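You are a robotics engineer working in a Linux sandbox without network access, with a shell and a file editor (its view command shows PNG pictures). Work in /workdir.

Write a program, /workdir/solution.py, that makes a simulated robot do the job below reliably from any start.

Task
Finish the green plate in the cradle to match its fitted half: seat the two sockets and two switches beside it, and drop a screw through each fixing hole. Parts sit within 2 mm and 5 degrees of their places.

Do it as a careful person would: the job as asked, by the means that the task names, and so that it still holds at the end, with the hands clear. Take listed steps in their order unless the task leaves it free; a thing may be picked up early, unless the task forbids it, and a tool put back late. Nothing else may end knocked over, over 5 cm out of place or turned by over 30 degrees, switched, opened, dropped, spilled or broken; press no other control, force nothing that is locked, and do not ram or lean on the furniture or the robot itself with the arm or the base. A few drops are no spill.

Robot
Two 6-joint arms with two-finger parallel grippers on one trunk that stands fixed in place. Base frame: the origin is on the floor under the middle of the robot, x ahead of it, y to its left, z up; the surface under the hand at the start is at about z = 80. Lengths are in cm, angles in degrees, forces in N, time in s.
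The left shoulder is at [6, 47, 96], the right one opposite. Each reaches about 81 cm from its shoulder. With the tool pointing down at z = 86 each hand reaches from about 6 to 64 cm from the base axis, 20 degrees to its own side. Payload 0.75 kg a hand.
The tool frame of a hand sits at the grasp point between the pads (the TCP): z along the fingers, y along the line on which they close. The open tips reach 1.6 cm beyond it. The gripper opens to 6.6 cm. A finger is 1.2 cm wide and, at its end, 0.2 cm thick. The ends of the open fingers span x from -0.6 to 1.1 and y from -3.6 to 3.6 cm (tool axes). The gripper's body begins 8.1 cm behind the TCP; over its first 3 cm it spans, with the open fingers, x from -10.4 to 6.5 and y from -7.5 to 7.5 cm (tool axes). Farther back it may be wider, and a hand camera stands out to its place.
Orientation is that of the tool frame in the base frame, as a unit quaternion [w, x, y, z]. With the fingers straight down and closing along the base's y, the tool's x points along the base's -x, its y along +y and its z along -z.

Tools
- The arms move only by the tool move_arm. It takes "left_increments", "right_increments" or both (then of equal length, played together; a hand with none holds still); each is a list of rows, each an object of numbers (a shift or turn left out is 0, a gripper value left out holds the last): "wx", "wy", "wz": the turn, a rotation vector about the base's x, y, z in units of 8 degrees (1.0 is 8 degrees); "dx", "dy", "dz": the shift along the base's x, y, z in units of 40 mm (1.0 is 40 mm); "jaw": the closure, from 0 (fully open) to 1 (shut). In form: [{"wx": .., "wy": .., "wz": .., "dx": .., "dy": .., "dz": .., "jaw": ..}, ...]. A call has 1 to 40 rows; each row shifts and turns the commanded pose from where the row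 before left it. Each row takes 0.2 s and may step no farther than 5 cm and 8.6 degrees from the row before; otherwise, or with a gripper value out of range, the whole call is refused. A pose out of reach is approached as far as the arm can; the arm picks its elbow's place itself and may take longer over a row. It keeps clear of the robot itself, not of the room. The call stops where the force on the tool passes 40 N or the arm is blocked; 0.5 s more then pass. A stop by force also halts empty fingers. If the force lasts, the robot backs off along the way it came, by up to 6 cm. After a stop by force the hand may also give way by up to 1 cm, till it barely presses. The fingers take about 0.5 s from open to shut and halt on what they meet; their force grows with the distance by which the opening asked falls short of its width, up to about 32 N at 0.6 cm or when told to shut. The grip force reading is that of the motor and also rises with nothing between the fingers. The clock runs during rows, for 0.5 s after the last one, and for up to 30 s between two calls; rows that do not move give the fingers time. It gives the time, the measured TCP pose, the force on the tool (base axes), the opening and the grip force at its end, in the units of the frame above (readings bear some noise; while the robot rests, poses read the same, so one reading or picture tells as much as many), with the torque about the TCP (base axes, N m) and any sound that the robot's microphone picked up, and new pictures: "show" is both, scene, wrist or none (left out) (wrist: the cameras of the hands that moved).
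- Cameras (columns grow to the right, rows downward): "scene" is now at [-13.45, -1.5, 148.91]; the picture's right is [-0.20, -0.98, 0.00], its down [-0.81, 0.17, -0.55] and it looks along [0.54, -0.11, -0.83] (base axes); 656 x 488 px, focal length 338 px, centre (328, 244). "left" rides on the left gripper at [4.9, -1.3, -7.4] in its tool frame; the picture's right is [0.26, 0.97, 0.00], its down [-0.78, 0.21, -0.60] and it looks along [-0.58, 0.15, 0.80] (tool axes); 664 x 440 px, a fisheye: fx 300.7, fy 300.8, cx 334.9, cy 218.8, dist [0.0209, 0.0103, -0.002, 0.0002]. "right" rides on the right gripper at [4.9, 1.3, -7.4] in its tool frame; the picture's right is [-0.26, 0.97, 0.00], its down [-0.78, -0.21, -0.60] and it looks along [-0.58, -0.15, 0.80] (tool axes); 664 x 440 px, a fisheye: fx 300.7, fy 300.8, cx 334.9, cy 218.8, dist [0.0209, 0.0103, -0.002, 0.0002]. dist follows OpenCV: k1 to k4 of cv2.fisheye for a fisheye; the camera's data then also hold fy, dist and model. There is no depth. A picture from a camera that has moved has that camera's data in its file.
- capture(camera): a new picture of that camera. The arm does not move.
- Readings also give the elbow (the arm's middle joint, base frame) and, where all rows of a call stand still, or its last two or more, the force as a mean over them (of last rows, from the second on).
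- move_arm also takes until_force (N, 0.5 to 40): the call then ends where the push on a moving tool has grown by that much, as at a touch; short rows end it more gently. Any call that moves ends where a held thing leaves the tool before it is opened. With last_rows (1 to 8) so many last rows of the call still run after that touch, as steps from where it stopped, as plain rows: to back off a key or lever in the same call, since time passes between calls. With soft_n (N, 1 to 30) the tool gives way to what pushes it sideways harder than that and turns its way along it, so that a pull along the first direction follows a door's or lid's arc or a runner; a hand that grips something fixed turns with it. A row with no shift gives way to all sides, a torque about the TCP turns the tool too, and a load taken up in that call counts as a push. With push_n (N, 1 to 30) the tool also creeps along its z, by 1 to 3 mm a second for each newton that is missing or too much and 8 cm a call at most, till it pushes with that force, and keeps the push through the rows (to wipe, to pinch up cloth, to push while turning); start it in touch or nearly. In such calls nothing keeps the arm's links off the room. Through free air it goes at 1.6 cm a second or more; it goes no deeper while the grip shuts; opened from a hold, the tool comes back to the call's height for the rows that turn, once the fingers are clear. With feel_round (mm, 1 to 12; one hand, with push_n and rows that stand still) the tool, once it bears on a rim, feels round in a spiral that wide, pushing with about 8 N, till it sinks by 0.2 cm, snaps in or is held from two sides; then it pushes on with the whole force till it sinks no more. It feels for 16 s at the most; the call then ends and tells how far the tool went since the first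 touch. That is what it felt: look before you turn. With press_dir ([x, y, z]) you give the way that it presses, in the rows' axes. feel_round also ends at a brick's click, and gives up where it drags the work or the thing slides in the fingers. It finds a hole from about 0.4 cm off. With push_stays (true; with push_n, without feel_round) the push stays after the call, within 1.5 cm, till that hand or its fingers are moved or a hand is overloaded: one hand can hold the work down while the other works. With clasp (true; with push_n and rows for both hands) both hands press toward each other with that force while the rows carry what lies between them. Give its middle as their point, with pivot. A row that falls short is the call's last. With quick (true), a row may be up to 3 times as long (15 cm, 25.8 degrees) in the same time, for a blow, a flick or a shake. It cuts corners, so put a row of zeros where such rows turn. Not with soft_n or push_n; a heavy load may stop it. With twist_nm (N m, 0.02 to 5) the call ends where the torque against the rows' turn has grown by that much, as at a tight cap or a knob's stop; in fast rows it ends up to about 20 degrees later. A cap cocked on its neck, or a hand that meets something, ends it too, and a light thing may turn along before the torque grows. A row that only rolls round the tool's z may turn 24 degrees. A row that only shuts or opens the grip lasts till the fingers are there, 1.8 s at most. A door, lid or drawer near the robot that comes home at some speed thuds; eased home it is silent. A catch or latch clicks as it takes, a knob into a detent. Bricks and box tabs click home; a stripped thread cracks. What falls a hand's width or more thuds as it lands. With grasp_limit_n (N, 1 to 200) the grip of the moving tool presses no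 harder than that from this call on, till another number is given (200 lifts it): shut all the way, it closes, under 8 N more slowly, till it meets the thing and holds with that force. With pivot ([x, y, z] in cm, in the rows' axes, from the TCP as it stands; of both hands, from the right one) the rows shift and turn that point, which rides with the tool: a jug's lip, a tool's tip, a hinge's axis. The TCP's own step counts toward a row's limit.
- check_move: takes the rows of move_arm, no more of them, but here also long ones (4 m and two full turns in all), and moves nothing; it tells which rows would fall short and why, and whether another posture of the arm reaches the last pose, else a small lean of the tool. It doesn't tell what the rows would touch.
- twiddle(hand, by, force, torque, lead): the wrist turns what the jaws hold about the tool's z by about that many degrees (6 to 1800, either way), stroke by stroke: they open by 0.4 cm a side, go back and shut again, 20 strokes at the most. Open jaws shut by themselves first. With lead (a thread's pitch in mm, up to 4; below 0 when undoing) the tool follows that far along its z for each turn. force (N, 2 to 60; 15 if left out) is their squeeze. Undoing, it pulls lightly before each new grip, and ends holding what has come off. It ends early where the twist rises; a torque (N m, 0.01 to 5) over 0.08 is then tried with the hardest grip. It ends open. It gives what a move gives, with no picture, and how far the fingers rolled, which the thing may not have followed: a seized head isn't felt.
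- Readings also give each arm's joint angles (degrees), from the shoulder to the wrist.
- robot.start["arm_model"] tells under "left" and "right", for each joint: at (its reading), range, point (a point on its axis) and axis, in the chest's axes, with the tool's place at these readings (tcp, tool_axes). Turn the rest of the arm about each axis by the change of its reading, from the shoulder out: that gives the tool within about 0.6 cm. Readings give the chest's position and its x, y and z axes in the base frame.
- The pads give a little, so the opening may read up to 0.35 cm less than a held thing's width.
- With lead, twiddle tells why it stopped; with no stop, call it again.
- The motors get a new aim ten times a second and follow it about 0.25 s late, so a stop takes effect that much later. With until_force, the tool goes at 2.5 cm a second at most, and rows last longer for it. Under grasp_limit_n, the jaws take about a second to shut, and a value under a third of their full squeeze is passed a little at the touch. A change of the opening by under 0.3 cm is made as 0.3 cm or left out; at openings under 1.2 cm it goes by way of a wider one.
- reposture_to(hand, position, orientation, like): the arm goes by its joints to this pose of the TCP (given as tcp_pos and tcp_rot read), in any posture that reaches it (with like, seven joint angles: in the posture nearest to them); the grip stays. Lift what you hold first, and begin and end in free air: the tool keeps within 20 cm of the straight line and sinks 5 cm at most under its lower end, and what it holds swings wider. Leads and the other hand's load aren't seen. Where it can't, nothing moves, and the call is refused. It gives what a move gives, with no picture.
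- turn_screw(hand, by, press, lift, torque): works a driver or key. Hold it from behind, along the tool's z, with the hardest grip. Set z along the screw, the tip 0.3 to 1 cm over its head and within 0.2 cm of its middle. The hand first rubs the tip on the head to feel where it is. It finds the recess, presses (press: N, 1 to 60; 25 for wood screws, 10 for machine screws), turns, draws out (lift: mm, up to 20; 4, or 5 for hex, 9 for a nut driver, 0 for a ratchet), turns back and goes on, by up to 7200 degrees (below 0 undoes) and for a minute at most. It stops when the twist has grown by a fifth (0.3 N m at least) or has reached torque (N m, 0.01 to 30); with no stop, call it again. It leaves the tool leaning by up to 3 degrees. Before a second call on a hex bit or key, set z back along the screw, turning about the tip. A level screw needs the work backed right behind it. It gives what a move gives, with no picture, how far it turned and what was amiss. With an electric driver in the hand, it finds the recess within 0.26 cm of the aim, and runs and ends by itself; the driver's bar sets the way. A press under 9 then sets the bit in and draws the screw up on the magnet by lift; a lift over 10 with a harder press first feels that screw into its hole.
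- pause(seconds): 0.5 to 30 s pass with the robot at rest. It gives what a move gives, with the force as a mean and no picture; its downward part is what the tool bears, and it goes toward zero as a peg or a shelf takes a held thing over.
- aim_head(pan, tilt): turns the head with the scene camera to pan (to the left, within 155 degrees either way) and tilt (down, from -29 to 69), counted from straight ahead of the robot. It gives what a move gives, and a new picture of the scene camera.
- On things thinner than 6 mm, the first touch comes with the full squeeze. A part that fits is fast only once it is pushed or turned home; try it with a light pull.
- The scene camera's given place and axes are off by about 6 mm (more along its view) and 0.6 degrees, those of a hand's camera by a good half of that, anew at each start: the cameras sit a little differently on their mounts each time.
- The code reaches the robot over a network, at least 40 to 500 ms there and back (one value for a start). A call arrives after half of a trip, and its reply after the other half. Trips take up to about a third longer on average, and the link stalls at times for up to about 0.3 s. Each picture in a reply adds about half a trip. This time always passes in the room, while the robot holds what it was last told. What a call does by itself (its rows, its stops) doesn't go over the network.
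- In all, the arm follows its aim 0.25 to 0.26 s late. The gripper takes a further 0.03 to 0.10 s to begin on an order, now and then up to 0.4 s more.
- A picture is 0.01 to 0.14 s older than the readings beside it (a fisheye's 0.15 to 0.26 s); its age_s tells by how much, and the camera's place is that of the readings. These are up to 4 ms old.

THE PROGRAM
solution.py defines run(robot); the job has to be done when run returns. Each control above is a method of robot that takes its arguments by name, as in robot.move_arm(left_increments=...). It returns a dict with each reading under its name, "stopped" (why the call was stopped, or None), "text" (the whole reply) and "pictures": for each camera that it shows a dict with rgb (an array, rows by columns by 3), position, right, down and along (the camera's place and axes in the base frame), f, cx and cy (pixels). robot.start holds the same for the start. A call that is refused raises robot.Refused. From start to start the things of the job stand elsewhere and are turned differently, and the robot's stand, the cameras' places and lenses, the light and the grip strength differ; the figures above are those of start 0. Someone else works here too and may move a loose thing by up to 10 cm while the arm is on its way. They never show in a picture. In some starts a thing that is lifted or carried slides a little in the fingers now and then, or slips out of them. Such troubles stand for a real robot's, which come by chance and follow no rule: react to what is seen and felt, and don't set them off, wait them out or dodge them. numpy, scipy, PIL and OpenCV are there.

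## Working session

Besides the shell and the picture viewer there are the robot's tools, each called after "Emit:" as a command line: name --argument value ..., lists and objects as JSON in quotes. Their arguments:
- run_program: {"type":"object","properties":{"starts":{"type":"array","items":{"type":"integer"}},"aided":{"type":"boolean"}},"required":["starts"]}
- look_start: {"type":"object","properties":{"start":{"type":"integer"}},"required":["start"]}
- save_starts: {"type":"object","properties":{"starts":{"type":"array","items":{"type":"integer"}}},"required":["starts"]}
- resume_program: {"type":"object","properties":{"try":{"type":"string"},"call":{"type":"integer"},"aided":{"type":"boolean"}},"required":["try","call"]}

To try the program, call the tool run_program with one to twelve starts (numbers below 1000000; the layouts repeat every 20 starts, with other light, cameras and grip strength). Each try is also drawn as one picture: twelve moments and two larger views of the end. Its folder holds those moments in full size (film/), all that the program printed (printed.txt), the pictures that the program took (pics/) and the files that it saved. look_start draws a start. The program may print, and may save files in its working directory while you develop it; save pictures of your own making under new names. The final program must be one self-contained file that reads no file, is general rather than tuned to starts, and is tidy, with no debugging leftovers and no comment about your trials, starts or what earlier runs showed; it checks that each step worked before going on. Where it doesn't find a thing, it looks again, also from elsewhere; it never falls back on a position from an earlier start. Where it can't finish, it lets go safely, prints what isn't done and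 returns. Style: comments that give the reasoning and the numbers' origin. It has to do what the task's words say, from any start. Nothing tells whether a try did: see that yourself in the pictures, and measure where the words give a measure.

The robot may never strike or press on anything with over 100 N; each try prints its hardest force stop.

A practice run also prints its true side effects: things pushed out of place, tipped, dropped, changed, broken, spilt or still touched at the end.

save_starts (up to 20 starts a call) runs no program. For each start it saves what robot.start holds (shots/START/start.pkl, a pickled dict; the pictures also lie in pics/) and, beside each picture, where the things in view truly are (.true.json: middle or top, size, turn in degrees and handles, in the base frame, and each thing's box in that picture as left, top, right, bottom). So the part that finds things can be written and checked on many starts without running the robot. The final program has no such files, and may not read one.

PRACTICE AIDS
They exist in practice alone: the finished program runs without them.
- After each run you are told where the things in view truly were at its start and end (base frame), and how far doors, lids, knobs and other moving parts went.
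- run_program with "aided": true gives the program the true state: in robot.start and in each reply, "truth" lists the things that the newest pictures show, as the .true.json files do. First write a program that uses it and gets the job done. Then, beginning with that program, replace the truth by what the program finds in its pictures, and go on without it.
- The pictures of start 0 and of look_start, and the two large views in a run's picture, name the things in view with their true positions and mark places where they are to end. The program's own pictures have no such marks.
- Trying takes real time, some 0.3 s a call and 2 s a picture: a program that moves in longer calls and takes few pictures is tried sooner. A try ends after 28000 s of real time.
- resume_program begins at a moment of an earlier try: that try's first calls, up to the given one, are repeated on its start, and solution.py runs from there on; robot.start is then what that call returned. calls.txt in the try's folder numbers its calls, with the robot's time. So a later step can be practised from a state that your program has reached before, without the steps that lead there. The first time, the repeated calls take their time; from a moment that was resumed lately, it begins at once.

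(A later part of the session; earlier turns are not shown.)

Emit:
run_program --starts '[180,182,183,185,186,188,192,193]' --aided true

```text
start 180: the program ran to its end; ended at 915 s after 436 calls; force stops 0; side effects: none; picture: runs/052_start180/film.png
truly, at the start (base frame, cm): six amp socket middle [53.3, -0.4, 81.0], turned 172.0 degrees; fixing screw middle [23.8, -28.4, 80.9], turned 98.0 degrees; fixing screw middle [22.2, -32.7, 80.9], turned -166.0 degrees; piano switch middle [37.0, 12.4, 81.2], turned -2.0 degrees; fixing screw middle [27.6, -41.4, 80.9], turned -108.0 degrees; fixing screw middle [30.4, -47.7, 80.9], turned -25.0 degrees; piano switch middle [51.3, 19.0, 81.2], turned -112.0 degrees; fixing screw middle [36.3, -32.3, 81.7], turned -90.0 degrees; fixing screw middle [36.2, -28.8, 80.9], turned -12.0 degrees; six amp socket middle [27.0, 9.4, 81.0], turned -108.0 degrees; fixing screw middle [36.3, -37.9, 81.7], turned -90.0 degrees; fixing screw middle [36.3, -40.7, 81.7], turned -90.0 degrees; half-fitted plate middle [37.8, -10.0, 82.4], turned -90.0 degrees; cover plate middle [56.8, -28.4, 80.1], turned 164.0 degrees
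truly, at the end (base frame, cm): six amp socket middle [37.8, -21.7, 82.3], turned -90.0 degrees; fixing screw middle [35.5, -21.7, 82.6], turned 116.0 degrees; fixing screw middle [40.2, -18.2, 82.6], turned -96.0 degrees; piano switch middle [37.8, -15.9, 82.5], turned -90.0 degrees; fixing screw middle [35.5, -18.2, 82.6], turned 7.0 degrees; fixing screw middle [35.5, -15.9, 82.6], turned 68.0 degrees; piano switch middle [37.9, -18.2, 82.5], turned -90.0 degrees; fixing screw middle [40.1, -12.3, 82.6], turned -68.0 degrees; fixing screw middle [40.1, -21.7, 82.6], turned 22.0 degrees; six amp socket middle [37.8, -12.4, 82.3], turned -89.0 degrees; fixing screw middle [40.1, -15.9, 82.6], turned -51.0 degrees; fixing screw middle [35.5, -12.4, 82.6], turned -37.0 degrees; half-fitted plate middle [37.8, -10.0, 82.4], turned -90.0 degrees; cover plate middle [56.8, -28.4, 80.1], turned 164.0 degrees; upturned back box middle [75.1, 2.3, 82.3], turned -143.0 degrees; fan regulator knob middle [79.5, -4.7, 86.4], turned to 0.0 degrees (shut 0.0, open 240.0)
truly, parts that move: fan regulator knob turns from 0 (shut) to 240 (open) degrees: 0 at the start, 0 to 0 on the way, 0 at the end; red fan regulator board second rocker turns from -8 (shut) to 8 (open) degrees: -8 at the start, -8 to -8 on the way, -8 at the end; red fan regulator board first rocker turns from -8 (shut) to 8 (open) degrees: -8 at the start, -8 to -8 on the way, -8 at the end
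VERDICT OK

start 182: the program ran to its end; ended at 1460 s after 573 calls; force stops 0; side effects: none; picture: runs/052_start182/film.png
truly, at the start (base frame, cm): six amp socket middle [36.2, 5.6, 81.0], turned -54.0 degrees; fixing screw middle [23.8, -37.0, 80.9], turned 25.0 degrees; fixing screw middle [40.6, -48.0, 80.2], turned -101.0 degrees; piano switch middle [30.9, 20.6, 81.2], turned -67.0 degrees; fixing screw middle [34.8, -38.6, 80.9], turned 76.0 degrees; fixing screw middle [29.3, -43.1, 80.9], turned 51.0 degrees; piano switch middle [34.0, 14.1, 81.2], turned 3.0 degrees; fixing screw middle [41.7, -43.6, 80.2], turned 118.0 degrees; fixing screw middle [36.3, -45.1, 81.7], turned -90.0 degrees; six amp socket middle [26.4, 8.3, 81.0], turned 28.0 degrees; fixing screw middle [36.3, -47.9, 81.7], turned -90.0 degrees; fixing screw middle [39.7, -55.7, 80.9], turned -27.0 degrees; two-socket carton middle [62.2, -89.0, 81.5], turned -126.0 degrees; cover plate middle [56.8, -38.4, 80.1], turned 164.0 degrees; four-switch carton middle [58.7, -93.7, 81.5], turned 54.0 degrees; two-socket carton middle [55.2, -98.5, 81.5], turned -126.0 degrees
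truly, at the end (base frame, cm): six amp socket middle [37.7, -31.7, 82.3], turned -90.0 degrees; fixing screw middle [40.1, -31.7, 82.6], turned 137.0 degrees; fixing screw middle [35.4, -31.7, 82.6], turned -108.0 degrees; piano switch middle [37.7, -28.1, 82.5], turned -90.0 degrees; fixing screw middle [40.1, -25.8, 82.6], turned 46.0 degrees; fixing screw middle [40.0, -28.1, 82.6], turned 142.0 degrees; piano switch middle [37.8, -25.8, 82.5], turned -90.0 degrees; fixing screw middle [35.5, -28.1, 82.6], turned 138.0 degrees; fixing screw middle [35.5, -22.4, 82.6], turned -63.0 degrees; six amp socket middle [37.8, -22.4, 82.3], turned -90.0 degrees; fixing screw middle [40.1, -22.4, 82.6], turned -68.0 degrees; fixing screw middle [35.5, -25.8, 82.6], turned 12.0 degrees; half-fitted plate middle [37.8, -20.0, 82.4], turned -90.0 degrees; cover plate middle [56.8, -38.4, 80.1], turned 164.0 degrees; upturned back box middle [75.1, -7.7, 82.3], turned -143.0 degrees; fan regulator knob middle [79.5, -14.7, 86.4], turned to 0.0 degrees (shut 0.0, open 240.0)
truly, parts that move: fan regulator knob turns from 0 (shut) to 240 (open) degrees: 0 at the start, 0 to 0 on the way, 0 at the end
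414 a screw does not go into its hole
553 a screw is not down in its hole
VERDICT OK

start 183: the program ran to its end; ended at 985 s after 432 calls; force stops 0; side effects: none; picture: runs/052_start183/film.png
truly, at the start (base frame, cm): six amp socket middle [65.1, -10.7, 81.0], turned -55.0 degrees; fixing screw middle [33.2, -52.6, 80.9], turned -78.0 degrees; piano switch middle [38.6, 5.7, 81.2], turned 29.0 degrees; piano switch middle [46.7, 9.7, 81.2], turned 167.0 degrees; fixing screw middle [46.3, -50.1, 81.7], turned -90.0 degrees; six amp socket middle [46.6, -1.6, 81.0], turned -100.0 degrees; half-fitted plate middle [47.8, -25.0, 82.4], turned -90.0 degrees
truly, at the end (base frame, cm): six amp socket middle [47.8, -36.7, 82.3], turned -89.0 degrees; fixing screw middle [45.5, -30.8, 82.6], turned -51.0 degrees; fixing screw middle [45.6, -27.3, 82.6], turned -108.0 degrees; piano switch middle [47.8, -30.9, 82.5], turned 89.0 degrees; fixing screw middle [50.1, -36.6, 82.6], turned 16.0 degrees; fixing screw middle [45.6, -33.1, 82.6], turned 58.0 degrees; piano switch middle [47.8, -33.1, 82.5], turned 90.0 degrees; fixing screw middle [45.5, -36.7, 82.6], turned -36.0 degrees; fixing screw middle [50.1, -27.4, 82.6], turned -91.0 degrees; six amp socket middle [47.8, -27.4, 82.3], turned -90.0 degrees; fixing screw middle [50.1, -30.9, 82.6], turned -94.0 degrees; fixing screw middle [50.2, -33.1, 82.6], turned -122.0 degrees; half-fitted plate middle [47.8, -25.0, 82.4], turned -90.0 degrees; cover plate middle [66.8, -43.4, 80.1], turned 164.0 degrees; upturned back box middle [85.1, -12.6, 82.3], turned -143.0 degrees; fan regulator knob middle [89.5, -19.7, 86.4], turned to 0.0 degrees (shut 0.0, open 240.0)
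truly, parts that move: fan regulator knob turns from 0 (shut) to 240 (open) degrees: 0 at the start, 0 to 0 on the way, 0 at the end; red fan regulator board first rocker turns from -8 (shut) to 8 (open) degrees: -8 at the start, -8 to -8 on the way, -8 at the end; red fan regulator board second rocker turns from -8 (shut) to 8 (open) degrees: -8 at the start, -8 to -8 on the way, -8 at the end; blue switchboard second rocker turns from -8 (shut) to 8 (open) degrees: -8 at the start, -8 to -8 on the way, -8 at the end
VERDICT OK

start 185: the program ran to its end; ended at 1032 s after 431 calls; force stops 0; side effects: none; picture: runs/052_start185/film.png
truly, at the start (base frame, cm): six amp socket middle [49.9, -12.6, 81.0], turned -56.0 degrees; fixing screw middle [24.8, -36.9, 80.9], turned 179.0 degrees; fixing screw middle [24.4, -51.4, 80.9], turned 131.0 degrees; piano switch middle [29.9, 9.8, 81.2], turned -72.0 degrees; fixing screw middle [40.9, -65.6, 80.9], turned 55.0 degrees; fixing screw middle [31.4, -59.4, 80.9], turned 154.0 degrees; piano switch middle [55.7, -4.5, 81.2], turned 113.0 degrees; fixing screw middle [36.3, -47.3, 81.7], turned -90.0 degrees; fixing screw middle [36.3, -50.1, 81.7], turned -90.0 degrees; six amp socket middle [38.6, 1.1, 81.0], turned 149.0 degrees; fixing screw middle [28.9, -51.8, 80.9], turned 42.0 degrees; half-fitted plate middle [37.8, -25.0, 82.4], turned -90.0 degrees; cover plate middle [56.8, -43.4, 80.1], turned 164.0 degrees; cover plate middle [73.5, -48.2, 84.7], turned -127.0 degrees; narrow varnished back box middle [73.5, -48.2, 82.3], turned -127.0 degrees; fan regulator knob middle [79.5, -19.7, 86.4], turned to 0.0 degrees (shut 0.0, open 240.0)
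truly, at the end (base frame, cm): six amp socket middle [37.8, -27.4, 82.3], turned -89.0 degrees; fixing screw middle [40.0, -36.7, 82.6], turned -117.0 degrees; fixing screw middle [40.0, -30.9, 82.6], turned -172.0 degrees; piano switch middle [37.7, -30.9, 82.5], turned -90.0 degrees; fixing screw middle [40.1, -33.1, 82.6], turned 100.0 degrees; fixing screw middle [35.4, -30.8, 82.6], turned -120.0 degrees; piano switch middle [37.8, -33.1, 82.5], turned 90.0 degrees; fixing screw middle [35.5, -27.4, 82.6], turned -5.0 degrees; fixing screw middle [40.1, -27.3, 82.6], turned -21.0 degrees; six amp socket middle [37.7, -36.6, 82.3], turned -90.0 degrees; fixing screw middle [35.5, -33.1, 82.6], turned 125.0 degrees; fixing screw middle [35.5, -36.6, 82.6], turned -86.0 degrees; half-fitted plate middle [37.8, -25.0, 82.4], turned -90.0 degrees; cover plate middle [56.8, -43.4, 80.1], turned 164.0 degrees; upturned back box middle [75.1, -12.7, 82.3], turned -143.0 degrees; fan regulator knob middle [79.5, -19.7, 86.4], turned to 0.0 degrees (shut 0.0, open 240.0)
truly, parts that move: fan regulator knob turns from 0 (shut) to 240 (open) degrees: 0 at the start, 0 to 0 on the way, 0 at the end; red fan regulator board second rocker turns from -8 (shut) to 8 (open) degrees: -8 at the start, -8 to -8 on the way, -8 at the end; red fan regulator board first rocker turns from -8 (shut) to 8 (open) degrees: -8 at the start, -8 to -8 on the way, -8 at the end; blue switchboard second rocker turns from -8 (shut) to 8 (open) degrees: -8 at the start, -8 to -8 on the way, -8 at the end; blue switchboard first rocker turns from -8 (shut) to 8 (open) degrees: -8 at the start, -8 to -8 on the way, -8 at the end; red switchboard second rocker turns from -8 (shut) to 8 (open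) degrees: 8 at the start, 8 to 8 on the way, 8 at the end
248 there is no free side of the block to turn the screw against
VERDICT OK

start 186: the program ran to its end; ended at 1224 s after 491 calls; force stops 0; side effects: none; picture: runs/052_start186/film.png
truly, at the start (base frame, cm): six amp socket middle [43.4, 0.3, 81.0], turned 60.0 degrees; fixing screw middle [24.7, -36.5, 80.9], turned 37.0 degrees; fixing screw middle [22.2, -54.4, 80.9], turned -10.0 degrees; piano switch middle [33.3, 3.9, 81.2], turned -19.0 degrees; fixing screw middle [33.3, -52.9, 81.7], turned -90.0 degrees; fixing screw middle [27.2, -54.5, 80.9], turned 57.0 degrees; piano switch middle [42.8, 12.7, 81.2], turned -135.0 degrees; fixing screw middle [28.8, -39.6, 80.9], turned 111.0 degrees; fixing screw middle [41.2, -46.5, 80.2], turned -169.0 degrees; six amp socket middle [25.9, -8.1, 81.0], turned 148.0 degrees; fixing screw middle [44.3, -48.2, 80.9], turned 151.0 degrees; half-fitted plate middle [37.8, -25.0, 82.4], turned -90.0 degrees; cover plate middle [56.8, -43.4, 80.1], turned 164.0 degrees
truly, at the end (base frame, cm): six amp socket middle [37.8, -36.6, 82.3], turned -90.0 degrees; fixing screw middle [35.5, -33.1, 82.6], turned 128.0 degrees; fixing screw middle [35.5, -36.6, 82.6], turned -94.0 degrees; piano switch middle [37.7, -30.9, 82.5], turned -91.0 degrees; fixing screw middle [40.0, -27.3, 82.6], turned -34.0 degrees; fixing screw middle [40.0, -30.9, 82.6], turned 174.0 degrees; piano switch middle [37.8, -33.1, 82.5], turned 90.0 degrees; fixing screw middle [35.5, -27.3, 82.6], turned 158.0 degrees; fixing screw middle [40.1, -36.6, 82.6], turned 3.0 degrees; six amp socket middle [37.7, -27.3, 82.3], turned -90.0 degrees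; fixing screw middle [40.1, -33.1, 82.6], turned 178.0 degrees; fixing screw middle [35.5, -30.8, 82.6], turned -103.0 degrees; half-fitted plate middle [37.8, -25.0, 82.4], turned -90.0 degrees; cover plate middle [56.8, -43.4, 80.1], turned 164.0 degrees; upturned back box middle [75.1, -12.6, 82.3], turned -143.0 degrees; fan regulator knob middle [79.5, -19.7, 86.4], turned to 0.0 degrees (shut 0.0, open 240.0)
truly, parts that move: fan regulator knob turns from 0 (shut) to 240 (open) degrees: 0 at the start, 0 to 0 on the way, 0 at the end; red fan regulator board second rocker turns from -8 (shut) to 8 (open) degrees: -8 at the start, -8 to -8 on the way, -8 at the end; red fan regulator board first rocker turns from -8 (shut) to 8 (open) degrees: -8 at the start, -8 to -8 on the way, -8 at the end
414 no loose screw was in view
427 there is no free side of the block to turn the screw against
VERDICT OK

start 188: the program ran to its end; ended at 1560 s after 634 calls; force stops 0; side effects: none; picture: runs/052_start188/film.png
truly, at the start (base frame, cm): six amp socket middle [57.1, 12.3, 81.0], turned -141.0 degrees; fixing screw middle [35.5, -27.3, 80.9], turned -168.0 degrees; fixing screw middle [43.3, -35.1, 81.7], turned -90.0 degrees; piano switch middle [42.2, 24.8, 81.2], turned 60.0 degrees; fixing screw middle [39.0, -49.8, 80.9], turned -166.0 degrees; fixing screw middle [36.2, -46.1, 80.9], turned -93.0 degrees; piano switch middle [67.6, 14.5, 81.2], turned -38.0 degrees; six amp socket middle [43.7, 13.2, 81.0], turned 84.0 degrees; half-fitted plate middle [47.8, -10.0, 82.4], turned -90.0 degrees
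truly, at the end (base frame, cm): six amp socket middle [47.8, -21.7, 82.3], turned -90.0 degrees; fixing screw middle [50.1, -18.1, 82.6], turned -176.0 degrees; fixing screw middle [45.5, -12.3, 82.6], turned -67.0 degrees; piano switch middle [47.7, -15.8, 82.5], turned -90.0 degrees; fixing screw middle [45.4, -15.8, 82.6], turned -123.0 degrees; fixing screw middle [50.0, -15.8, 82.6], turned -66.0 degrees; piano switch middle [47.8, -18.1, 82.5], turned -90.0 degrees; fixing screw middle [45.5, -21.6, 82.6], turned -138.0 degrees; fixing screw middle [50.0, -12.3, 82.6], turned -56.0 degrees; six amp socket middle [47.7, -12.3, 82.3], turned -90.0 degrees; fixing screw middle [45.5, -18.1, 82.6], turned 85.0 degrees; fixing screw middle [50.1, -21.7, 82.6], turned -76.0 degrees; half-fitted plate middle [47.8, -10.0, 82.4], turned -90.0 degrees; cover plate middle [66.8, -28.4, 80.1], turned 164.0 degrees; upturned back box middle [85.1, 2.3, 82.3], turned -143.0 degrees; cover plate middle [83.5, -33.2, 84.7], turned -127.0 degrees
truly, parts that move: fan regulator knob turns from 0 (shut) to 240 (open) degrees: 0 at the start, 0 to 0 on the way, 0 at the end; red fan regulator board second rocker turns from -8 (shut) to 8 (open) degrees: -8 at the start, -8 to -8 on the way, -8 at the end; red fan regulator board first rocker turns from -8 (shut) to 8 (open) degrees: -8 at the start, -8 to -8 on the way, -8 at the end
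44 the socket has moved
VERDICT OK

start 192: the program ran to its end; ended at 1267 s after 533 calls; force stops 0; side effects: none; picture: runs/052_start192/film.png
truly, at the start (base frame, cm): six amp socket middle [41.4, 2.5, 81.0], turned 151.0 degrees; fixing screw middle [27.0, -56.1, 80.9], turned 90.0 degrees; piano switch middle [32.7, 12.2, 81.2], turned -73.0 degrees; fixing screw middle [23.9, -40.1, 80.9], turned 174.0 degrees; piano switch middle [52.0, 11.8, 81.2], turned 96.0 degrees; six amp socket middle [25.5, -7.5, 81.0], turned -39.0 degrees; half-fitted plate middle [37.8, -25.0, 82.4], turned -90.0 degrees
truly, at the end (base frame, cm): six amp socket middle [37.8, -36.6, 82.3], turned -91.0 degrees; fixing screw middle [40.1, -36.6, 82.6], turned 0.0 degrees; fixing screw middle [40.1, -30.8, 82.6], turned 127.0 degrees; piano switch middle [37.8, -30.9, 82.5], turned -90.0 degrees; fixing screw middle [40.1, -27.3, 82.6], turned -94.0 degrees; fixing screw middle [35.5, -36.5, 82.6], turned 34.0 degrees; piano switch middle [37.8, -33.1, 82.5], turned 90.0 degrees; fixing screw middle [35.5, -33.1, 82.6], turned -108.0 degrees; fixing screw middle [35.5, -30.8, 82.6], turned 77.0 degrees; six amp socket middle [37.8, -27.3, 82.3], turned -90.0 degrees; fixing screw middle [35.5, -27.3, 82.6], turned 121.0 degrees; fixing screw middle [40.1, -33.1, 82.6], turned -57.0 degrees; half-fitted plate middle [37.8, -25.0, 82.4], turned -90.0 degrees; cover plate middle [56.8, -43.4, 80.1], turned 164.0 degrees; upturned back box middle [75.1, -12.6, 82.3], turned -143.0 degrees; fan regulator knob middle [79.5, -19.7, 86.4], turned to 0.0 degrees (shut 0.0, open 240.0)
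truly, parts that move: fan regulator knob turns from 0 (shut) to 240 (open) degrees: 0 at the start, 0 to 0 on the way, 0 at the end; red fan regulator board second rocker turns from -8 (shut) to 8 (open) degrees: -8 at the start, -8 to -8 on the way, -8 at the end; red fan regulator board first rocker turns from -8 (shut) to 8 (open) degrees: -8 at the start, -8 to -8 on the way, -8 at the end
VERDICT OK

start 193: the program ran to its end; ended at 863 s after 399 calls; force stops 0; side effects: none; picture: runs/052_start193/film.png
truly, at the start (base frame, cm): six amp socket middle [41.4, 2.2, 81.0], turned 91.0 degrees; piano switch middle [33.6, 11.3, 81.2], turned -57.0 degrees; piano switch middle [56.9, 10.0, 81.2], turned -168.0 degrees; six amp socket middle [33.4, 2.4, 81.0], turned -38.0 degrees; half-fitted plate middle [42.8, -20.0, 82.4], turned -90.0 degrees
truly, at the end (base frame, cm): six amp socket middle [42.7, -31.6, 82.3], turned -90.0 degrees; fixing screw middle [40.4, -28.2, 82.6], turned -32.0 degrees; fixing screw middle [45.0, -28.2, 82.6], turned -15.0 degrees; piano switch middle [42.7, -25.8, 82.5], turned -90.0 degrees; fixing screw middle [40.4, -22.4, 82.6], turned -75.0 degrees; fixing screw middle [45.0, -25.9, 82.6], turned -73.0 degrees; piano switch middle [42.7, -28.1, 82.5], turned 90.0 degrees; fixing screw middle [45.0, -22.3, 82.6], turned -53.0 degrees; fixing screw middle [40.4, -31.6, 82.6], turned 162.0 degrees; six amp socket middle [42.7, -22.3, 82.3], turned -89.0 degrees; fixing screw middle [45.0, -31.6, 82.6], turned 53.0 degrees; fixing screw middle [40.4, -25.8, 82.6], turned -95.0 degrees; half-fitted plate middle [42.8, -20.0, 82.4], turned -90.0 degrees; cover plate middle [61.8, -38.4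, 80.1], turned 164.0 degrees; upturned back box middle [80.1, -7.7, 82.3], turned -143.0 degrees; fan regulator knob middle [84.5, -14.7, 86.4], turned to 0.0 degrees (shut 0.0, open 240.0)
truly, parts that move: fan regulator knob turns from 0 (shut) to 240 (open) degrees: 0 at the start, 0 to 0 on the way, 0 at the end; red fan regulator board second rocker turns from -8 (shut) to 8 (open) degrees: -8 at the start, -8 to -8 on the way, -8 at the end; red fan regulator board first rocker turns from -8 (shut) to 8 (open) degrees: -8 at the start, -8 to -8 on the way, -8 at the end
VERDICT OK
```

```bash
cd /workdir && ls && wc -l src/*.py && cat mk.py
```

```text
cal
ck.py
dev
dl.py
e.py
e1.py
e2.py
e3.py
e4.py
ed.py
gs.py
hd.py
held.py
hl.py
hs.py
hs2.py
hs3.py
hs4.py
hv.py
lib.py
m.png
mk.py
mont.py
pics
pk.py
r1.py
r2.py
rp.py
runs
sc.py
sc2.py
sc3.py
shots
solution.py
src
st
start0
sv.py
svl.py
sy.py
t.py
t10.py
t11.py
t2.py
t3.py
t4.py
t5.py
t6.py
t7.py
t8.py
t9.py
tab.py
tr.py
vp.py
w1.py
w10.py
w2.py
w3.py
w4.py
w5.py
w6.py
w7.py
w8.py
w9.py
    12 src/a_head.py
   242 src/b_geom.py
   214 src/c_cloth.py
    87 src/d_edges.py
   235 src/e_models.py
    76 src/g_chain.py
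   257 src/h_arm.py
   227 src/k_scene.py
   162 src/l_spot_parts.py
   370 src/m_parts.py
   194 src/p_spot_screws.py
   400 src/q_screws.py
    89 src/z_job.py
  2565 total
# builds solution.py from src/ plus optional dev tails; with none, the DEV lines are stripped
import glob,sys
s=''.join(open(f).read() for f in sorted(glob.glob('src/*.py')))
if len(sys.argv)==1: s=''.join(l for l in s.splitlines(True) if '#DEV' not in l)
for f in sys.argv[1:]: s+='\n\n'+open(f).read()
open('solution.py','w').write(s)
compile(s,'s','exec')
```

```bash
cd /workdir && python3 mk.py && sed -n 1,520p solution.py
```

```text
import copy
import itertools
from functools import cached_property

import cv2
import numpy as np
from scipy.spatial.transform import Rotation

# Lengths are in cm. A pose is a 4 x 4 matrix. "World" is the base frame as the
# cameras see it; the arms' readings lie up to 1 cm and 6 degrees off it.
TABLE = 80.0
X, Y, Z = np.eye(3)


# ---------------------------------------------------------------- geometry

def unit(v):
    return v / np.linalg.norm(v, axis=-1, keepdims=True)


def turn(axis, degrees):
    return cv2.Rodrigues(np.radians(degrees) * unit(np.array(axis, float)))[0]


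def rotvec(R):
    return Rotation.from_matrix(R).as_rotvec()


def angle(a, b):
    """Degrees between two directions."""
    return np.degrees(np.arccos(np.clip(unit(a) @ unit(b), -1, 1)))


def pose(R=None, p=(0, 0, 0)):
    T = np.eye(4)
    if R is not None:
        T[:3, :3] = R
    T[:3, 3] = p
    return T


def inv(T):
    return pose(T[:3, :3].T, -T[:3, :3].T @ T[:3, 3])


def apply(T, points):
    return np.asarray(points) @ T[:3, :3].T + T[:3, 3]


def shifted(T, by):
    return pose(T[:3, :3], T[:3, 3] + by)


def nudged(T, d):
    """T shifted by d[:3] and turned about its own origin by the rotation vector d[3:]."""
    return pose(cv2.Rodrigues(np.array(d[3:6], float))[0] @ T[:3, :3], T[:3, 3] + d[:3])


def between(A, B):
    """The six numbers d with nudged(A, d) = B."""
    return np.r_[B[:3, 3] - A[:3, 3], rotvec(B[:3, :3] @ A[:3, :3].T)]


def yaw_of(T):
    return np.degrees(np.arctan2(T[1, 0], T[0, 0]))


def circle(radius, count=12):
    return np.array([turn(Z, 360 * k / count) @ X * radius for k in range(count)])


def motion_matrix(arms):
    """How points at these arms from a pose's origin move with nudged(): n x 3 x 6."""
    J = np.zeros((len(arms), 3, 6))
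    J[:, :, :3] = np.eye(3)
    for k, axis in enumerate(np.eye(3)):
        J[:, :, 3 + k] = np.cross(axis, arms)
    return J


# ---------------------------------------------------------------- pictures

def blur(image, sigma):
    return cv2.GaussianBlur(image, (0, 0), sigma)


def ramp(x, zero, one):
    return np.clip((x - zero) / (one - zero), 0, 1)


def disc(radius):
    return cv2.getStructuringElement(cv2.MORPH_ELLIPSE, (2 * radius + 1,) * 2)


def grown(mask, radius):
    return cv2.dilate(mask.astype(np.uint8), disc(radius)) > 0


def sample(image, uv):
    """The image's values at the pixels uv (n x 2 or n x m x 2), 0 outside it."""
    uv = np.asarray(uv, np.float32)
    if uv.ndim == 2:
        return sample(image, uv[None])[0]
    return cv2.remap(image, uv, None, cv2.INTER_LINEAR, borderValue=0)


def peaks(scores, least, apart):
    """Row and column of the highest places of a map, best first, at least so far apart."""
    scores, found = np.array(scores, np.float32), []
    while scores.max() > least:
        v, u = np.unravel_index(np.argmax(scores), scores.shape)
        found.append((v, u))
        cv2.circle(scores, (int(u), int(v)), apart, float(least) - 1, -1)
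    return found


class Lens:
    """Pixels to directions in the camera's frame and back, pinhole or OpenCV fisheye."""

    def __init__(self, picture):
        self.f = np.array([picture["f"], picture.get("fy", picture["f"])])
        self.centre = np.array([picture["cx"], picture["cy"]])
        self.theta = np.linspace(0, 1.5, 3000)
        if picture.get("model") == "fisheye":
            self.radius = self.theta * np.polyval([*picture["dist"][::-1], 1], self.theta ** 2)
        else:
            self.radius = np.tan(self.theta)
        rows, columns = picture["rgb"].shape[:2]
        self.pixels = np.dstack(np.meshgrid(np.arange(columns), np.arange(rows))).astype(float)
        self.all_rays = self.rays(self.pixels)

    def rays(self, uv):
        xy = (np.asarray(uv, float) - self.centre) / self.f
        r = np.hypot(xy[..., 0], xy[..., 1]) + 1e-12
        theta = np.interp(r, self.radius, self.theta)
        return np.concatenate([xy * (np.sin(theta) / r)[..., None], np.cos(theta)[..., None]], -1)

    def project(self, points):
        r = np.hypot(points[..., 0], points[..., 1]) + 1e-12
        radius = np.interp(np.arctan2(r, points[..., 2]), self.theta, self.radius)
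        return points[..., :2] * (radius / r)[..., None] * self.f + self.centre


class View:
    """A picture and the pose T of its camera in the world."""

    def __init__(self, picture, lens):
        self.lens = lens
        self.rgb = np.asarray(picture["rgb"], np.float32)
        axes = np.array([picture["right"], picture["down"], picture["along"]], float).T
        self.read = pose(Rotation.from_matrix(axes).as_matrix(), picture["position"])
        self.T = self.read.copy()
        self.free = np.ones(self.rgb.shape[:2], np.float32)       # 0 where the hand hides the scene

    @property
    def high(self):
        return np.maximum.reduce(cv2.split(self.rgb))

    @property
    def low(self):
        return np.minimum.reduce(cv2.split(self.rgb))

    @property
    def green(self):
        r, g, b = cv2.split(self.rgb)
        return g - np.maximum(r, b)

    @cached_property
    def leafy(self):
        """The pixels with the plate's hue, which glare leaves when it takes the colour's strength.
        Its blue is as far under its green as its red is; the teal stripes' only a third as far."""
        r, g, b = cv2.split(self.rgb)
        return (self.green > 0.05 * g + 3) & (g - b > 0.6 * (g - r))

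    @cached_property
    def white(self):
        """How like the parts' faces each pixel is, 0 to 1: nearly colourless and bright beside the
        cloth round it. That has a saturation of about 0.6, and half of that under glare."""
        def of_cloth(image, usual):
            return (blur(image * self.magenta, 20) + 0.01 * usual) / (blur(np.float32(self.magenta), 20) + 0.01)
        saturation = 1 - self.low / (self.high + 1)
        relative = saturation / np.minimum(of_cloth(saturation, 0.6), 0.56)
        return ramp(relative, 0.62, 0.32) * ramp(self.low / of_cloth(self.high, self.level), 0.65, 0.98)

    @property
    def pale(self):
        """The same for a part in any light and from any side: colourless, but not black like
        the arms, nor greenish like the teal stripes under glare."""
        greener = (self.rgb[..., 1] - self.rgb[..., 0]) / (self.high + 1)
        return ramp(self.low / (self.high + 1), 0.62, 0.8) * ramp(self.high / self.level, 0.25, 0.4) * ramp(greener, 0.16, 0.08)

    @cached_property
    def pits(self):
        """Dark spots up to 25 pixels across: the share of the light that they lack."""
        low = blur(self.low, 1.0)
        around = cv2.morphologyEx(low, cv2.MORPH_CLOSE, disc(12))
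        return (around - low) / (around + 20)

    @cached_property
    def steel(self):
        """How like a screw each pixel is, 0 to 1. Steel's weakest colour is over 0.85 of its
        strongest, the cloth's under 0.7, but for teal under glare and the grey seam where it meets magenta."""
        r, g, b = cv2.split(blur(self.rgb, 0.6))
        high, low = np.maximum.reduce([r, g, b]) + 3, np.minimum.reduce([r, g, b])
        redder = (r - g) / high
        seam = np.minimum(-cv2.erode(redder, disc(2)), cv2.dilate(redder, disc(2)))
        return ramp(low / high, 0.66, 0.84) * ramp(seam, 0.2, 0.08) * ramp(redder, -0.15, -0.05)

    @cached_property
    def gleam(self):
        """How like a lying screw's lit back each pixel is, 0 to 1: a pale line up to 10 pixels wide
        whose weakest colour outshines that of its ground. A thin teal stripe is greener."""
        r, g, b = cv2.split(blur(self.rgb, 0.6))
        high, low = np.maximum.reduce([r, g, b]) + 3, np.minimum.reduce([r, g, b])
        ridge = cv2.morphologyEx(low, cv2.MORPH_TOPHAT, disc(5)) / (low + 20)
        return ramp(ridge, 0.05, 0.22) * ramp(low / high, 0.52, 0.7) * ramp((g - r) / high, 0.15, 0.05)

    @cached_property
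    def magenta(self):
        """The pixels with the cloth's ground colour."""
        r, g, b = cv2.split(blur(self.rgb, 0.7))
        total = r + g + b + 20
        return (r - g > 0.06 * total) & (b - g > 0.025 * total) & (r > 40)

    @cached_property
    def level(self):
        """The cloth's brightness, as the measure of the exposure."""
        return np.median(self.high[self.magenta]) if self.magenta.any() else 200.0

    @property
    def eye(self):
        return self.T[:3, 3]

    def project(self, points):
        return self.lens.project(apply(inv(self.T), points))

    def rays(self, uv):
        return self.lens.rays(uv) @ self.T[:3, :3].T

    def meet(self, rays, z):
        """Where world rays from the camera meet the level z; far off if they miss it."""
        return self.eye + rays * ((z - self.eye[2]) / np.minimum(rays[..., 2:], -1e-3))

    def on_level(self, uv, z):
        return self.meet(self.rays(uv), z)

    def ground(self, step=1):
        """The table point behind every step-th pixel."""
        return self.meet(self.lens.all_rays[::step, ::step] @ self.T[:3, :3].T, TABLE)

    def gain(self, points):
        """Pixels moved per cm that each point moves in the world: n x 2 x 3."""
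        uv = self.project(points)
        return np.stack([(self.project(points + 0.01 * a) - uv) / 0.01 for a in np.eye(3)], -1)


# ---------------------------------------------------------------- the cloth as a map

def cloth_pattern(view):
    """A picture's stripe pattern and where it shows cloth.

    The pattern is a ratio of colours, so shadows and exposure drop out; all stripes come
    out higher than the magenta ground. Cloth is what is coloured, not dark like the
    fingers, not green like the plate, and near some magenta.
    """
    r, g, b = cv2.split(blur(view.rgb, 0.7))
    total = r + g + b + 20
    high, low = np.maximum.reduce([r, g, b]), np.minimum.reduce([r, g, b])
    other = (high < 0.33 * view.level) | (high - low < 0.15 * high) | (g - np.maximum(r, b) > 0.13 * total)
    other = cv2.morphologyEx(other.astype(np.uint8), cv2.MORPH_OPEN, disc(2))
    near = cv2.distanceTransform((~view.magenta).astype(np.uint8), cv2.DIST_L2, 3) < 14
    return (0.7 * g - r) / total, (near & ~grown(other, 4)).astype(np.float32)


def search_blocks(a, a_ok, b, b_ok, size, reach):
    """Where blocks of a lie in b, by correlation: their centres and their shifts."""
    def detail(image, ok):
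        return (image - blur(image * ok, 8) / (blur(ok, 8) + 1e-3)) * ok
    a, b = detail(a, a_ok), np.pad(detail(b, b_ok), reach)
    centres, shifts = [], []
    for v in range(0, a.shape[0] - size + 1, size // 2):
        for u in range(0, a.shape[1] - size + 1, size // 2):
            block = np.s_[v:v + size, u:u + size]
            if a_ok[block].mean() < 0.6 or b_ok[block].mean() < 0.4 or a[block].std() < 0.012:
                continue
            score = cv2.matchTemplate(b[v:v + size + 2 * reach, u:u + size + 2 * reach],
                                      a[block], cv2.TM_CCOEFF_NORMED)
            _, best, _, at = cv2.minMaxLoc(score)
            if best > 0.6:
                centres.append((u + size / 2, v + size / 2))
                shifts.append(np.subtract(at, reach))
    return np.reshape(centres, (-1, 2)).astype(float), np.reshape(shifts, (-1, 2)).astype(float)


def flow_blocks(a, b, ok, size, sigma):
    """The same for shifts of about a pixel, from the gradients. Each block has its own
    gain and offset, and comes with a 2 x 2 weight, as a stripe tells little along itself."""
    cover = blur(ok, sigma)
    a, b = blur(a * ok, sigma) / (cover + 1e-4), blur(b * ok, sigma) / (cover + 1e-4)
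    rows, columns = a.shape[0] // size, a.shape[1] // size

    def blocks(image):
        image = image[:rows * size, :columns * size].reshape(rows, size, columns, size)
        return image.transpose(0, 2, 1, 3).reshape(rows * columns, -1)
    w = blocks((cover > 0.9).astype(np.float32))
    keep = w.mean(1) > 0.4
    w = w[keep]
    count = w.sum(1)
    layers = [a, b, cv2.Scharr(b, -1, 1, 0) / 32, cv2.Scharr(b, -1, 0, 1) / 32]
    layers = np.stack([blocks(layer)[keep] for layer in layers], 1)
    layers = (layers - (layers * w[:, None]).sum(2, keepdims=True) / count[:, None, None]) * w[:, None]
    M = (layers @ layers.transpose(0, 2, 1)).astype(float) / count[:, None, None]
    x = np.linalg.solve(M[:, 1:, 1:] + 1e-7 * np.eye(3), M[:, 1:, :1])[..., 0]
    left = M[:, 0, 0] - (x * M[:, 1:, 0]).sum(1)
    good = (x[:, 0] > 0.25) & (x[:, 0] < 4) & (left < 0.2 * M[:, 0, 0]) & (M[:, 0, 0] > 0.012 ** 2)
    x, M, left = x[good], M[good], left[good]
    weight = M[:, 2:, 2:] * (x[:, 0] ** 2 / (left + 0.01 * M[:, 0, 0]))[:, None, None] * 4
    v, u = np.divmod(np.flatnonzero(keep)[good], columns)
    return np.c_[u, v] * size + (size - 1) / 2, x[:, 1:] / x[:, :1], weight


def softened(errors, weights, scale):
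    """Weights lowered for matches that lie far off (Cauchy), and the matches' misfits."""
    misfit = np.einsum("ni,nij,nj->n", errors, weights, errors)
    return weights / (1 + misfit / scale ** 2)[:, None, None], misfit


def resect(view, uv, points, weights, guess, scales):
    """Moves the view's camera till the world points fall on their pixels. The guess
    holds it loosely (1 cm, 3 degrees) where the points leave it free."""
    prior = np.diag([1, 1, 1, 400, 400, 400.0])
    for scale in scales:
        errors = uv - view.project(points)
        J = -view.gain(points) @ motion_matrix(points - view.eye)
        W, misfit = softened(errors, weights, scale)
        JW = J.transpose(0, 2, 1) @ W
        H = (JW @ J).sum(0) + prior
        pull = (JW @ errors[..., None]).sum(0)[:, 0] + prior @ between(view.T, guess)
        view.T = nudged(view.T, np.linalg.solve(H, pull))
    return misfit


class Cloth:
    """A map of the tablecloth, made anew in each run from the hands' own pictures.

    Matching a picture with it gives the camera's true pose, which the readings do not.
    """
    CELL = 0.06                      # about a pixel of the survey pictures
    CORNER = np.array([10.0, -85.0])  # covers all that the two hands reach
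    SHAPE = (2400, 1150)

    def __init__(self, views=()):
        self.middles = []                    # the table points that its pictures were aimed at
        self.sum = np.zeros(self.SHAPE, np.float32)
        self.weight = np.zeros(self.SHAPE, np.float32)
        for view in views:
            self.add(view)

    def add(self, view):
        """Blends a picture in; near, steep views count most, and the rims fade out."""
        self.middles.append(view.on_level([view.lens.centre * (1, 0.5)], TABLE)[0])
        reach = 1.5 * (view.eye[2] - TABLE)
        low = np.maximum((view.eye[:2] - reach - self.CORNER) / self.CELL, 0).astype(int)
        high = np.minimum((view.eye[:2] + reach - self.CORNER) / self.CELL, self.SHAPE[::-1]).astype(int)
        xy = np.dstack(np.meshgrid(*map(np.arange, low, high))) * self.CELL + self.CORNER
        points = np.dstack([xy, np.full(xy.shape[:2], TABLE)])
        uv = view.project(points)
        inside = np.pad(view.is_cloth[1:-1, 1:-1].astype(np.uint8), 1)
        fade = np.minimum(cv2.distanceTransform(inside, cv2.DIST_L2, 3) / 15, 1) ** 2
        distance = np.linalg.norm(points - view.eye, axis=-1)
        height = view.eye[2] - TABLE
        weight = sample(fade, uv) * (20 * height / distance ** 2) ** 4
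        weight *= np.clip((1.8 - distance / height) / 0.2, 0, 1)
        window = np.s_[low[1]:high[1], low[0]:high[0]]
        self.sum[window] += weight * sample(view.pattern, uv)
        self.weight[window] += weight

    def inland(self, points):
        """How far inside the magenta part of the map these points lie; below 0 outside it."""
        magenta = cv2.erode(np.uint8(self.sum < -0.3 * self.weight), disc(2))
        hull = cv2.convexHull(cv2.findNonZero(magenta))
        return [self.CELL * cv2.pointPolygonTest(hull, tuple((p[:2] - self.CORNER) / self.CELL), True) for p in points]

    def expected(self, view, step):
        """The map as this view should see it, and where that is known."""
        ground = view.ground(step)
        at = (ground[..., :2] - self.CORNER) / self.CELL
        weight = sample(self.weight, at)
        steep = np.linalg.norm(ground - view.eye, axis=-1) < 3.5 * (view.eye[2] - TABLE)
        return sample(self.sum, at) / (weight + 1e-9), ((weight > 1e-3) & steep).astype(np.float32)

    def locate(self, view, reach, needed):
        """Corrects view.T, which may be `reach` pixels off. Tells whether that is sure."""
        guess = view.T
        half, half_ok = blur(view.pattern, 0.8)[::2, ::2], view.is_cloth[::2, ::2]
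        for pixels in ([reach // 2] if reach > 12 else []) + [6]:
            at, shift = search_blocks(half, half_ok, *self.expected(view, 2), 32, pixels)
            if len(at) < 6:
                view.T = guess
                return False
            uv, points = 2 * at, view.on_level(2 * (at + shift), TABLE)
            agree = self.consensus(view, uv, points)
            resect(view, uv[agree], points[agree], np.tile(np.eye(2) / 9, (agree.sum(), 1, 1)), guess, (9, 2, 1))
        for step, size, sigma in ((2, 16, 1.5), (2, 16, 0.8), (1, 28, 1.3)):
            seen, known = self.expected(view, step)
            a, ok = (half, half_ok) if step == 2 else (view.pattern, view.is_cloth)
            at, shift, weights = flow_blocks(a, seen, ok * known, size, sigma)
            if len(at) < 10:
                view.T = guess
                return False
            points = view.on_level(step * (at + shift), TABLE)
            misfit = resect(view, step * at, points, weights / step ** 2, guess, (4, 2, 1.5))
        if (misfit < 4).sum() < max(10, needed * len(misfit)):
            view.T = guess
            return False
        return True

    @staticmethod
    def consensus(view, uv, points):
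        """The largest set of matches that one small move of the camera explains (RANSAC)."""
        errors = uv - view.project(points)
        J = -view.gain(points) @ motion_matrix(points - view.eye)
        picks = np.random.default_rng(0).integers(len(uv), size=(400, 3))
        A, e = J[picks].reshape(-1, 6, 6), errors[picks].reshape(-1, 6, 1)
        At = A.transpose(0, 2, 1)
        moves = np.linalg.solve(At @ A + 4 * np.diag([1, 1, 1, 400, 400, 400]), At @ e)[..., 0]
        off = np.linalg.norm(np.einsum("nij,mj->mni", J, moves) - errors, axis=-1)
        return off[np.argmin(np.minimum(off, 6).sum(1))] < 6


def adjust(views):
    """Fits the pictures to each other (bundle adjustment), which takes out
    the drift and slant that adding them one by one leaves."""
    for sigma in (1.5, 0.8):
        pairs = []
        for i, a in enumerate(views):
            ground = a.ground(2)
            half = blur(a.pattern, 0.8)[::2, ::2]
            for j, b in enumerate(views):
                if i == j or np.linalg.norm(a.eye - b.eye) > 32:
                    continue
                uv = b.project(ground)
                ok = a.is_cloth[::2, ::2] * (sample(b.is_cloth, uv) > 0.99)
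                for view in (a, b):
                    ok = ok * (np.linalg.norm(ground - view.eye, axis=-1) < 2 * (view.eye[2] - TABLE))
                at, shift, weights = flow_blocks(half, sample(blur(b.pattern, 0.8), uv), ok, 16, sigma)
                if len(at) > 5:
                    pairs.append((i, j, 2 * at, b.project(a.on_level(2 * (at + shift), TABLE)), weights / 4))
        for scale in (4, 2, 1.5, 1.5):
            H, pull = np.zeros((6 * len(views),) * 2), np.zeros(6 * len(views))
            for i, view in enumerate(views):
                own = np.arange(6 * i, 6 * i + 6)
                H[own, own] = [1, 1, 1, 100, 100, 100]
                pull[own] = H[own, own] * between(view.T, view.read)
            for i, j, uv, uv_other, weights in pairs:
                a, b = views[i], views[j]
                points = b.on_level(uv_other, TABLE)
                errors, gain, ray = uv - a.project(points), a.gain(points), points - b.eye
                slide = np.eye(3) - (ray / ray[:, 2:])[:, :, None] * Z
                J = np.concatenate([-gain @ motion_matrix(points - a.eye),
                                    gain @ slide @ motion_matrix(ray)], 2)
                JW = J.transpose(0, 2, 1) @ softened(errors, weights, scale)[0]
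                both = np.r_[6 * i:6 * i + 6, 6 * j:6 * j + 6]
                H[np.ix_(both, both)] += (JW @ J).sum(0)
                pull[both] += (JW @ errors[..., None]).sum(0)[:, 0]
            for view, move in zip(views, np.linalg.solve(H, pull).reshape(-1, 6)):
                view.T = nudged(view.T, move)


# ---------------------------------------------------------------- fitting outlines
# An outline is an array n x 3 x 3: for each of n points its place, its tangent and
# the direction in which the picture gets darker across it.

def segment(a, b, darker, spacing, trim=0.0):
    a, b = np.array(a, float), np.array(b, float)
    length, along = np.linalg.norm(b - a), unit(b - a)
    steps = np.linspace(trim, length - trim, max(2, int(length / spacing)))
    return np.array([[a + s * along, along, darker] for s in steps])


def rectangle(centre, length, width, spacing, trim, sign=1):
    """A level rectangle, bright inside (sign 1) or dark inside (sign -1)."""
    x, y = X * length / 2, Y * width / 2
    return np.concatenate([segment(centre + u - v, centre + u + v, sign * unit(u), spacing, trim)
                           for u, v in ((x, y), (-x, y), (y, x), (-y, x))])


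def hole(centre, diameter, count=12):
    return np.array([[centre + out * diameter / 2, np.cross(Z, out), -out] for out in circle(1, count)])


def placed(T, outline):
    outline = outline @ T[:3, :3].T
    outline[:, 0] += T[:3, 3]
    return outline


def find_edges(view, image, outline, reach, contrast, free=None):
    """Seeks each point's edge within `reach` pixels across it.

    Gives the edge's pixel, the direction of the search, whether the point could be seen
    (`free` marks such pixels) and whether an edge was there.
    """
    points = outline[:, 0]
    uv = view.project(points)
    along = unit(view.project(points + 0.01 * outline[:, 1]) - uv + 1e-12)
    across = np.c_[-along[:, 1], along[:, 0]]
    across *= np.sign(((view.project(points + 0.01 * outline[:, 2]) - uv) * across).sum(1))[:, None]
    steps = np.arange(-reach - 1, reach + 1.01, 0.5)
    lines = uv[:, None] + steps[None, :, None] * across[:, None]
    profile = sample(image, lines)
    fall = (profile[:, :-4] + profile[:, 1:-3] - profile[:, 3:-1] - profile[:, 4:]) / 3
    steps = steps[2:-2]
    free = np.ones(image.shape, np.float32) if free is None else free
    clear = sample(free, lines)[:, 2:-2] > 0.99
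    best = np.argmax(fall * clear * (1 - 0.3 * (steps / reach) ** 2), 1)
    k, rows = np.clip(best, 1, len(steps) - 2), np.arange(len(uv))
    a, b, c = fall[rows, k - 1], fall[rows, k], fall[rows, k + 1]
    offset = steps[k] + 0.25 * np.clip((c - a) / np.maximum(2 * b - a - c, 1e-9), -1, 1)
    seen = clear[:, len(steps) // 2]
```

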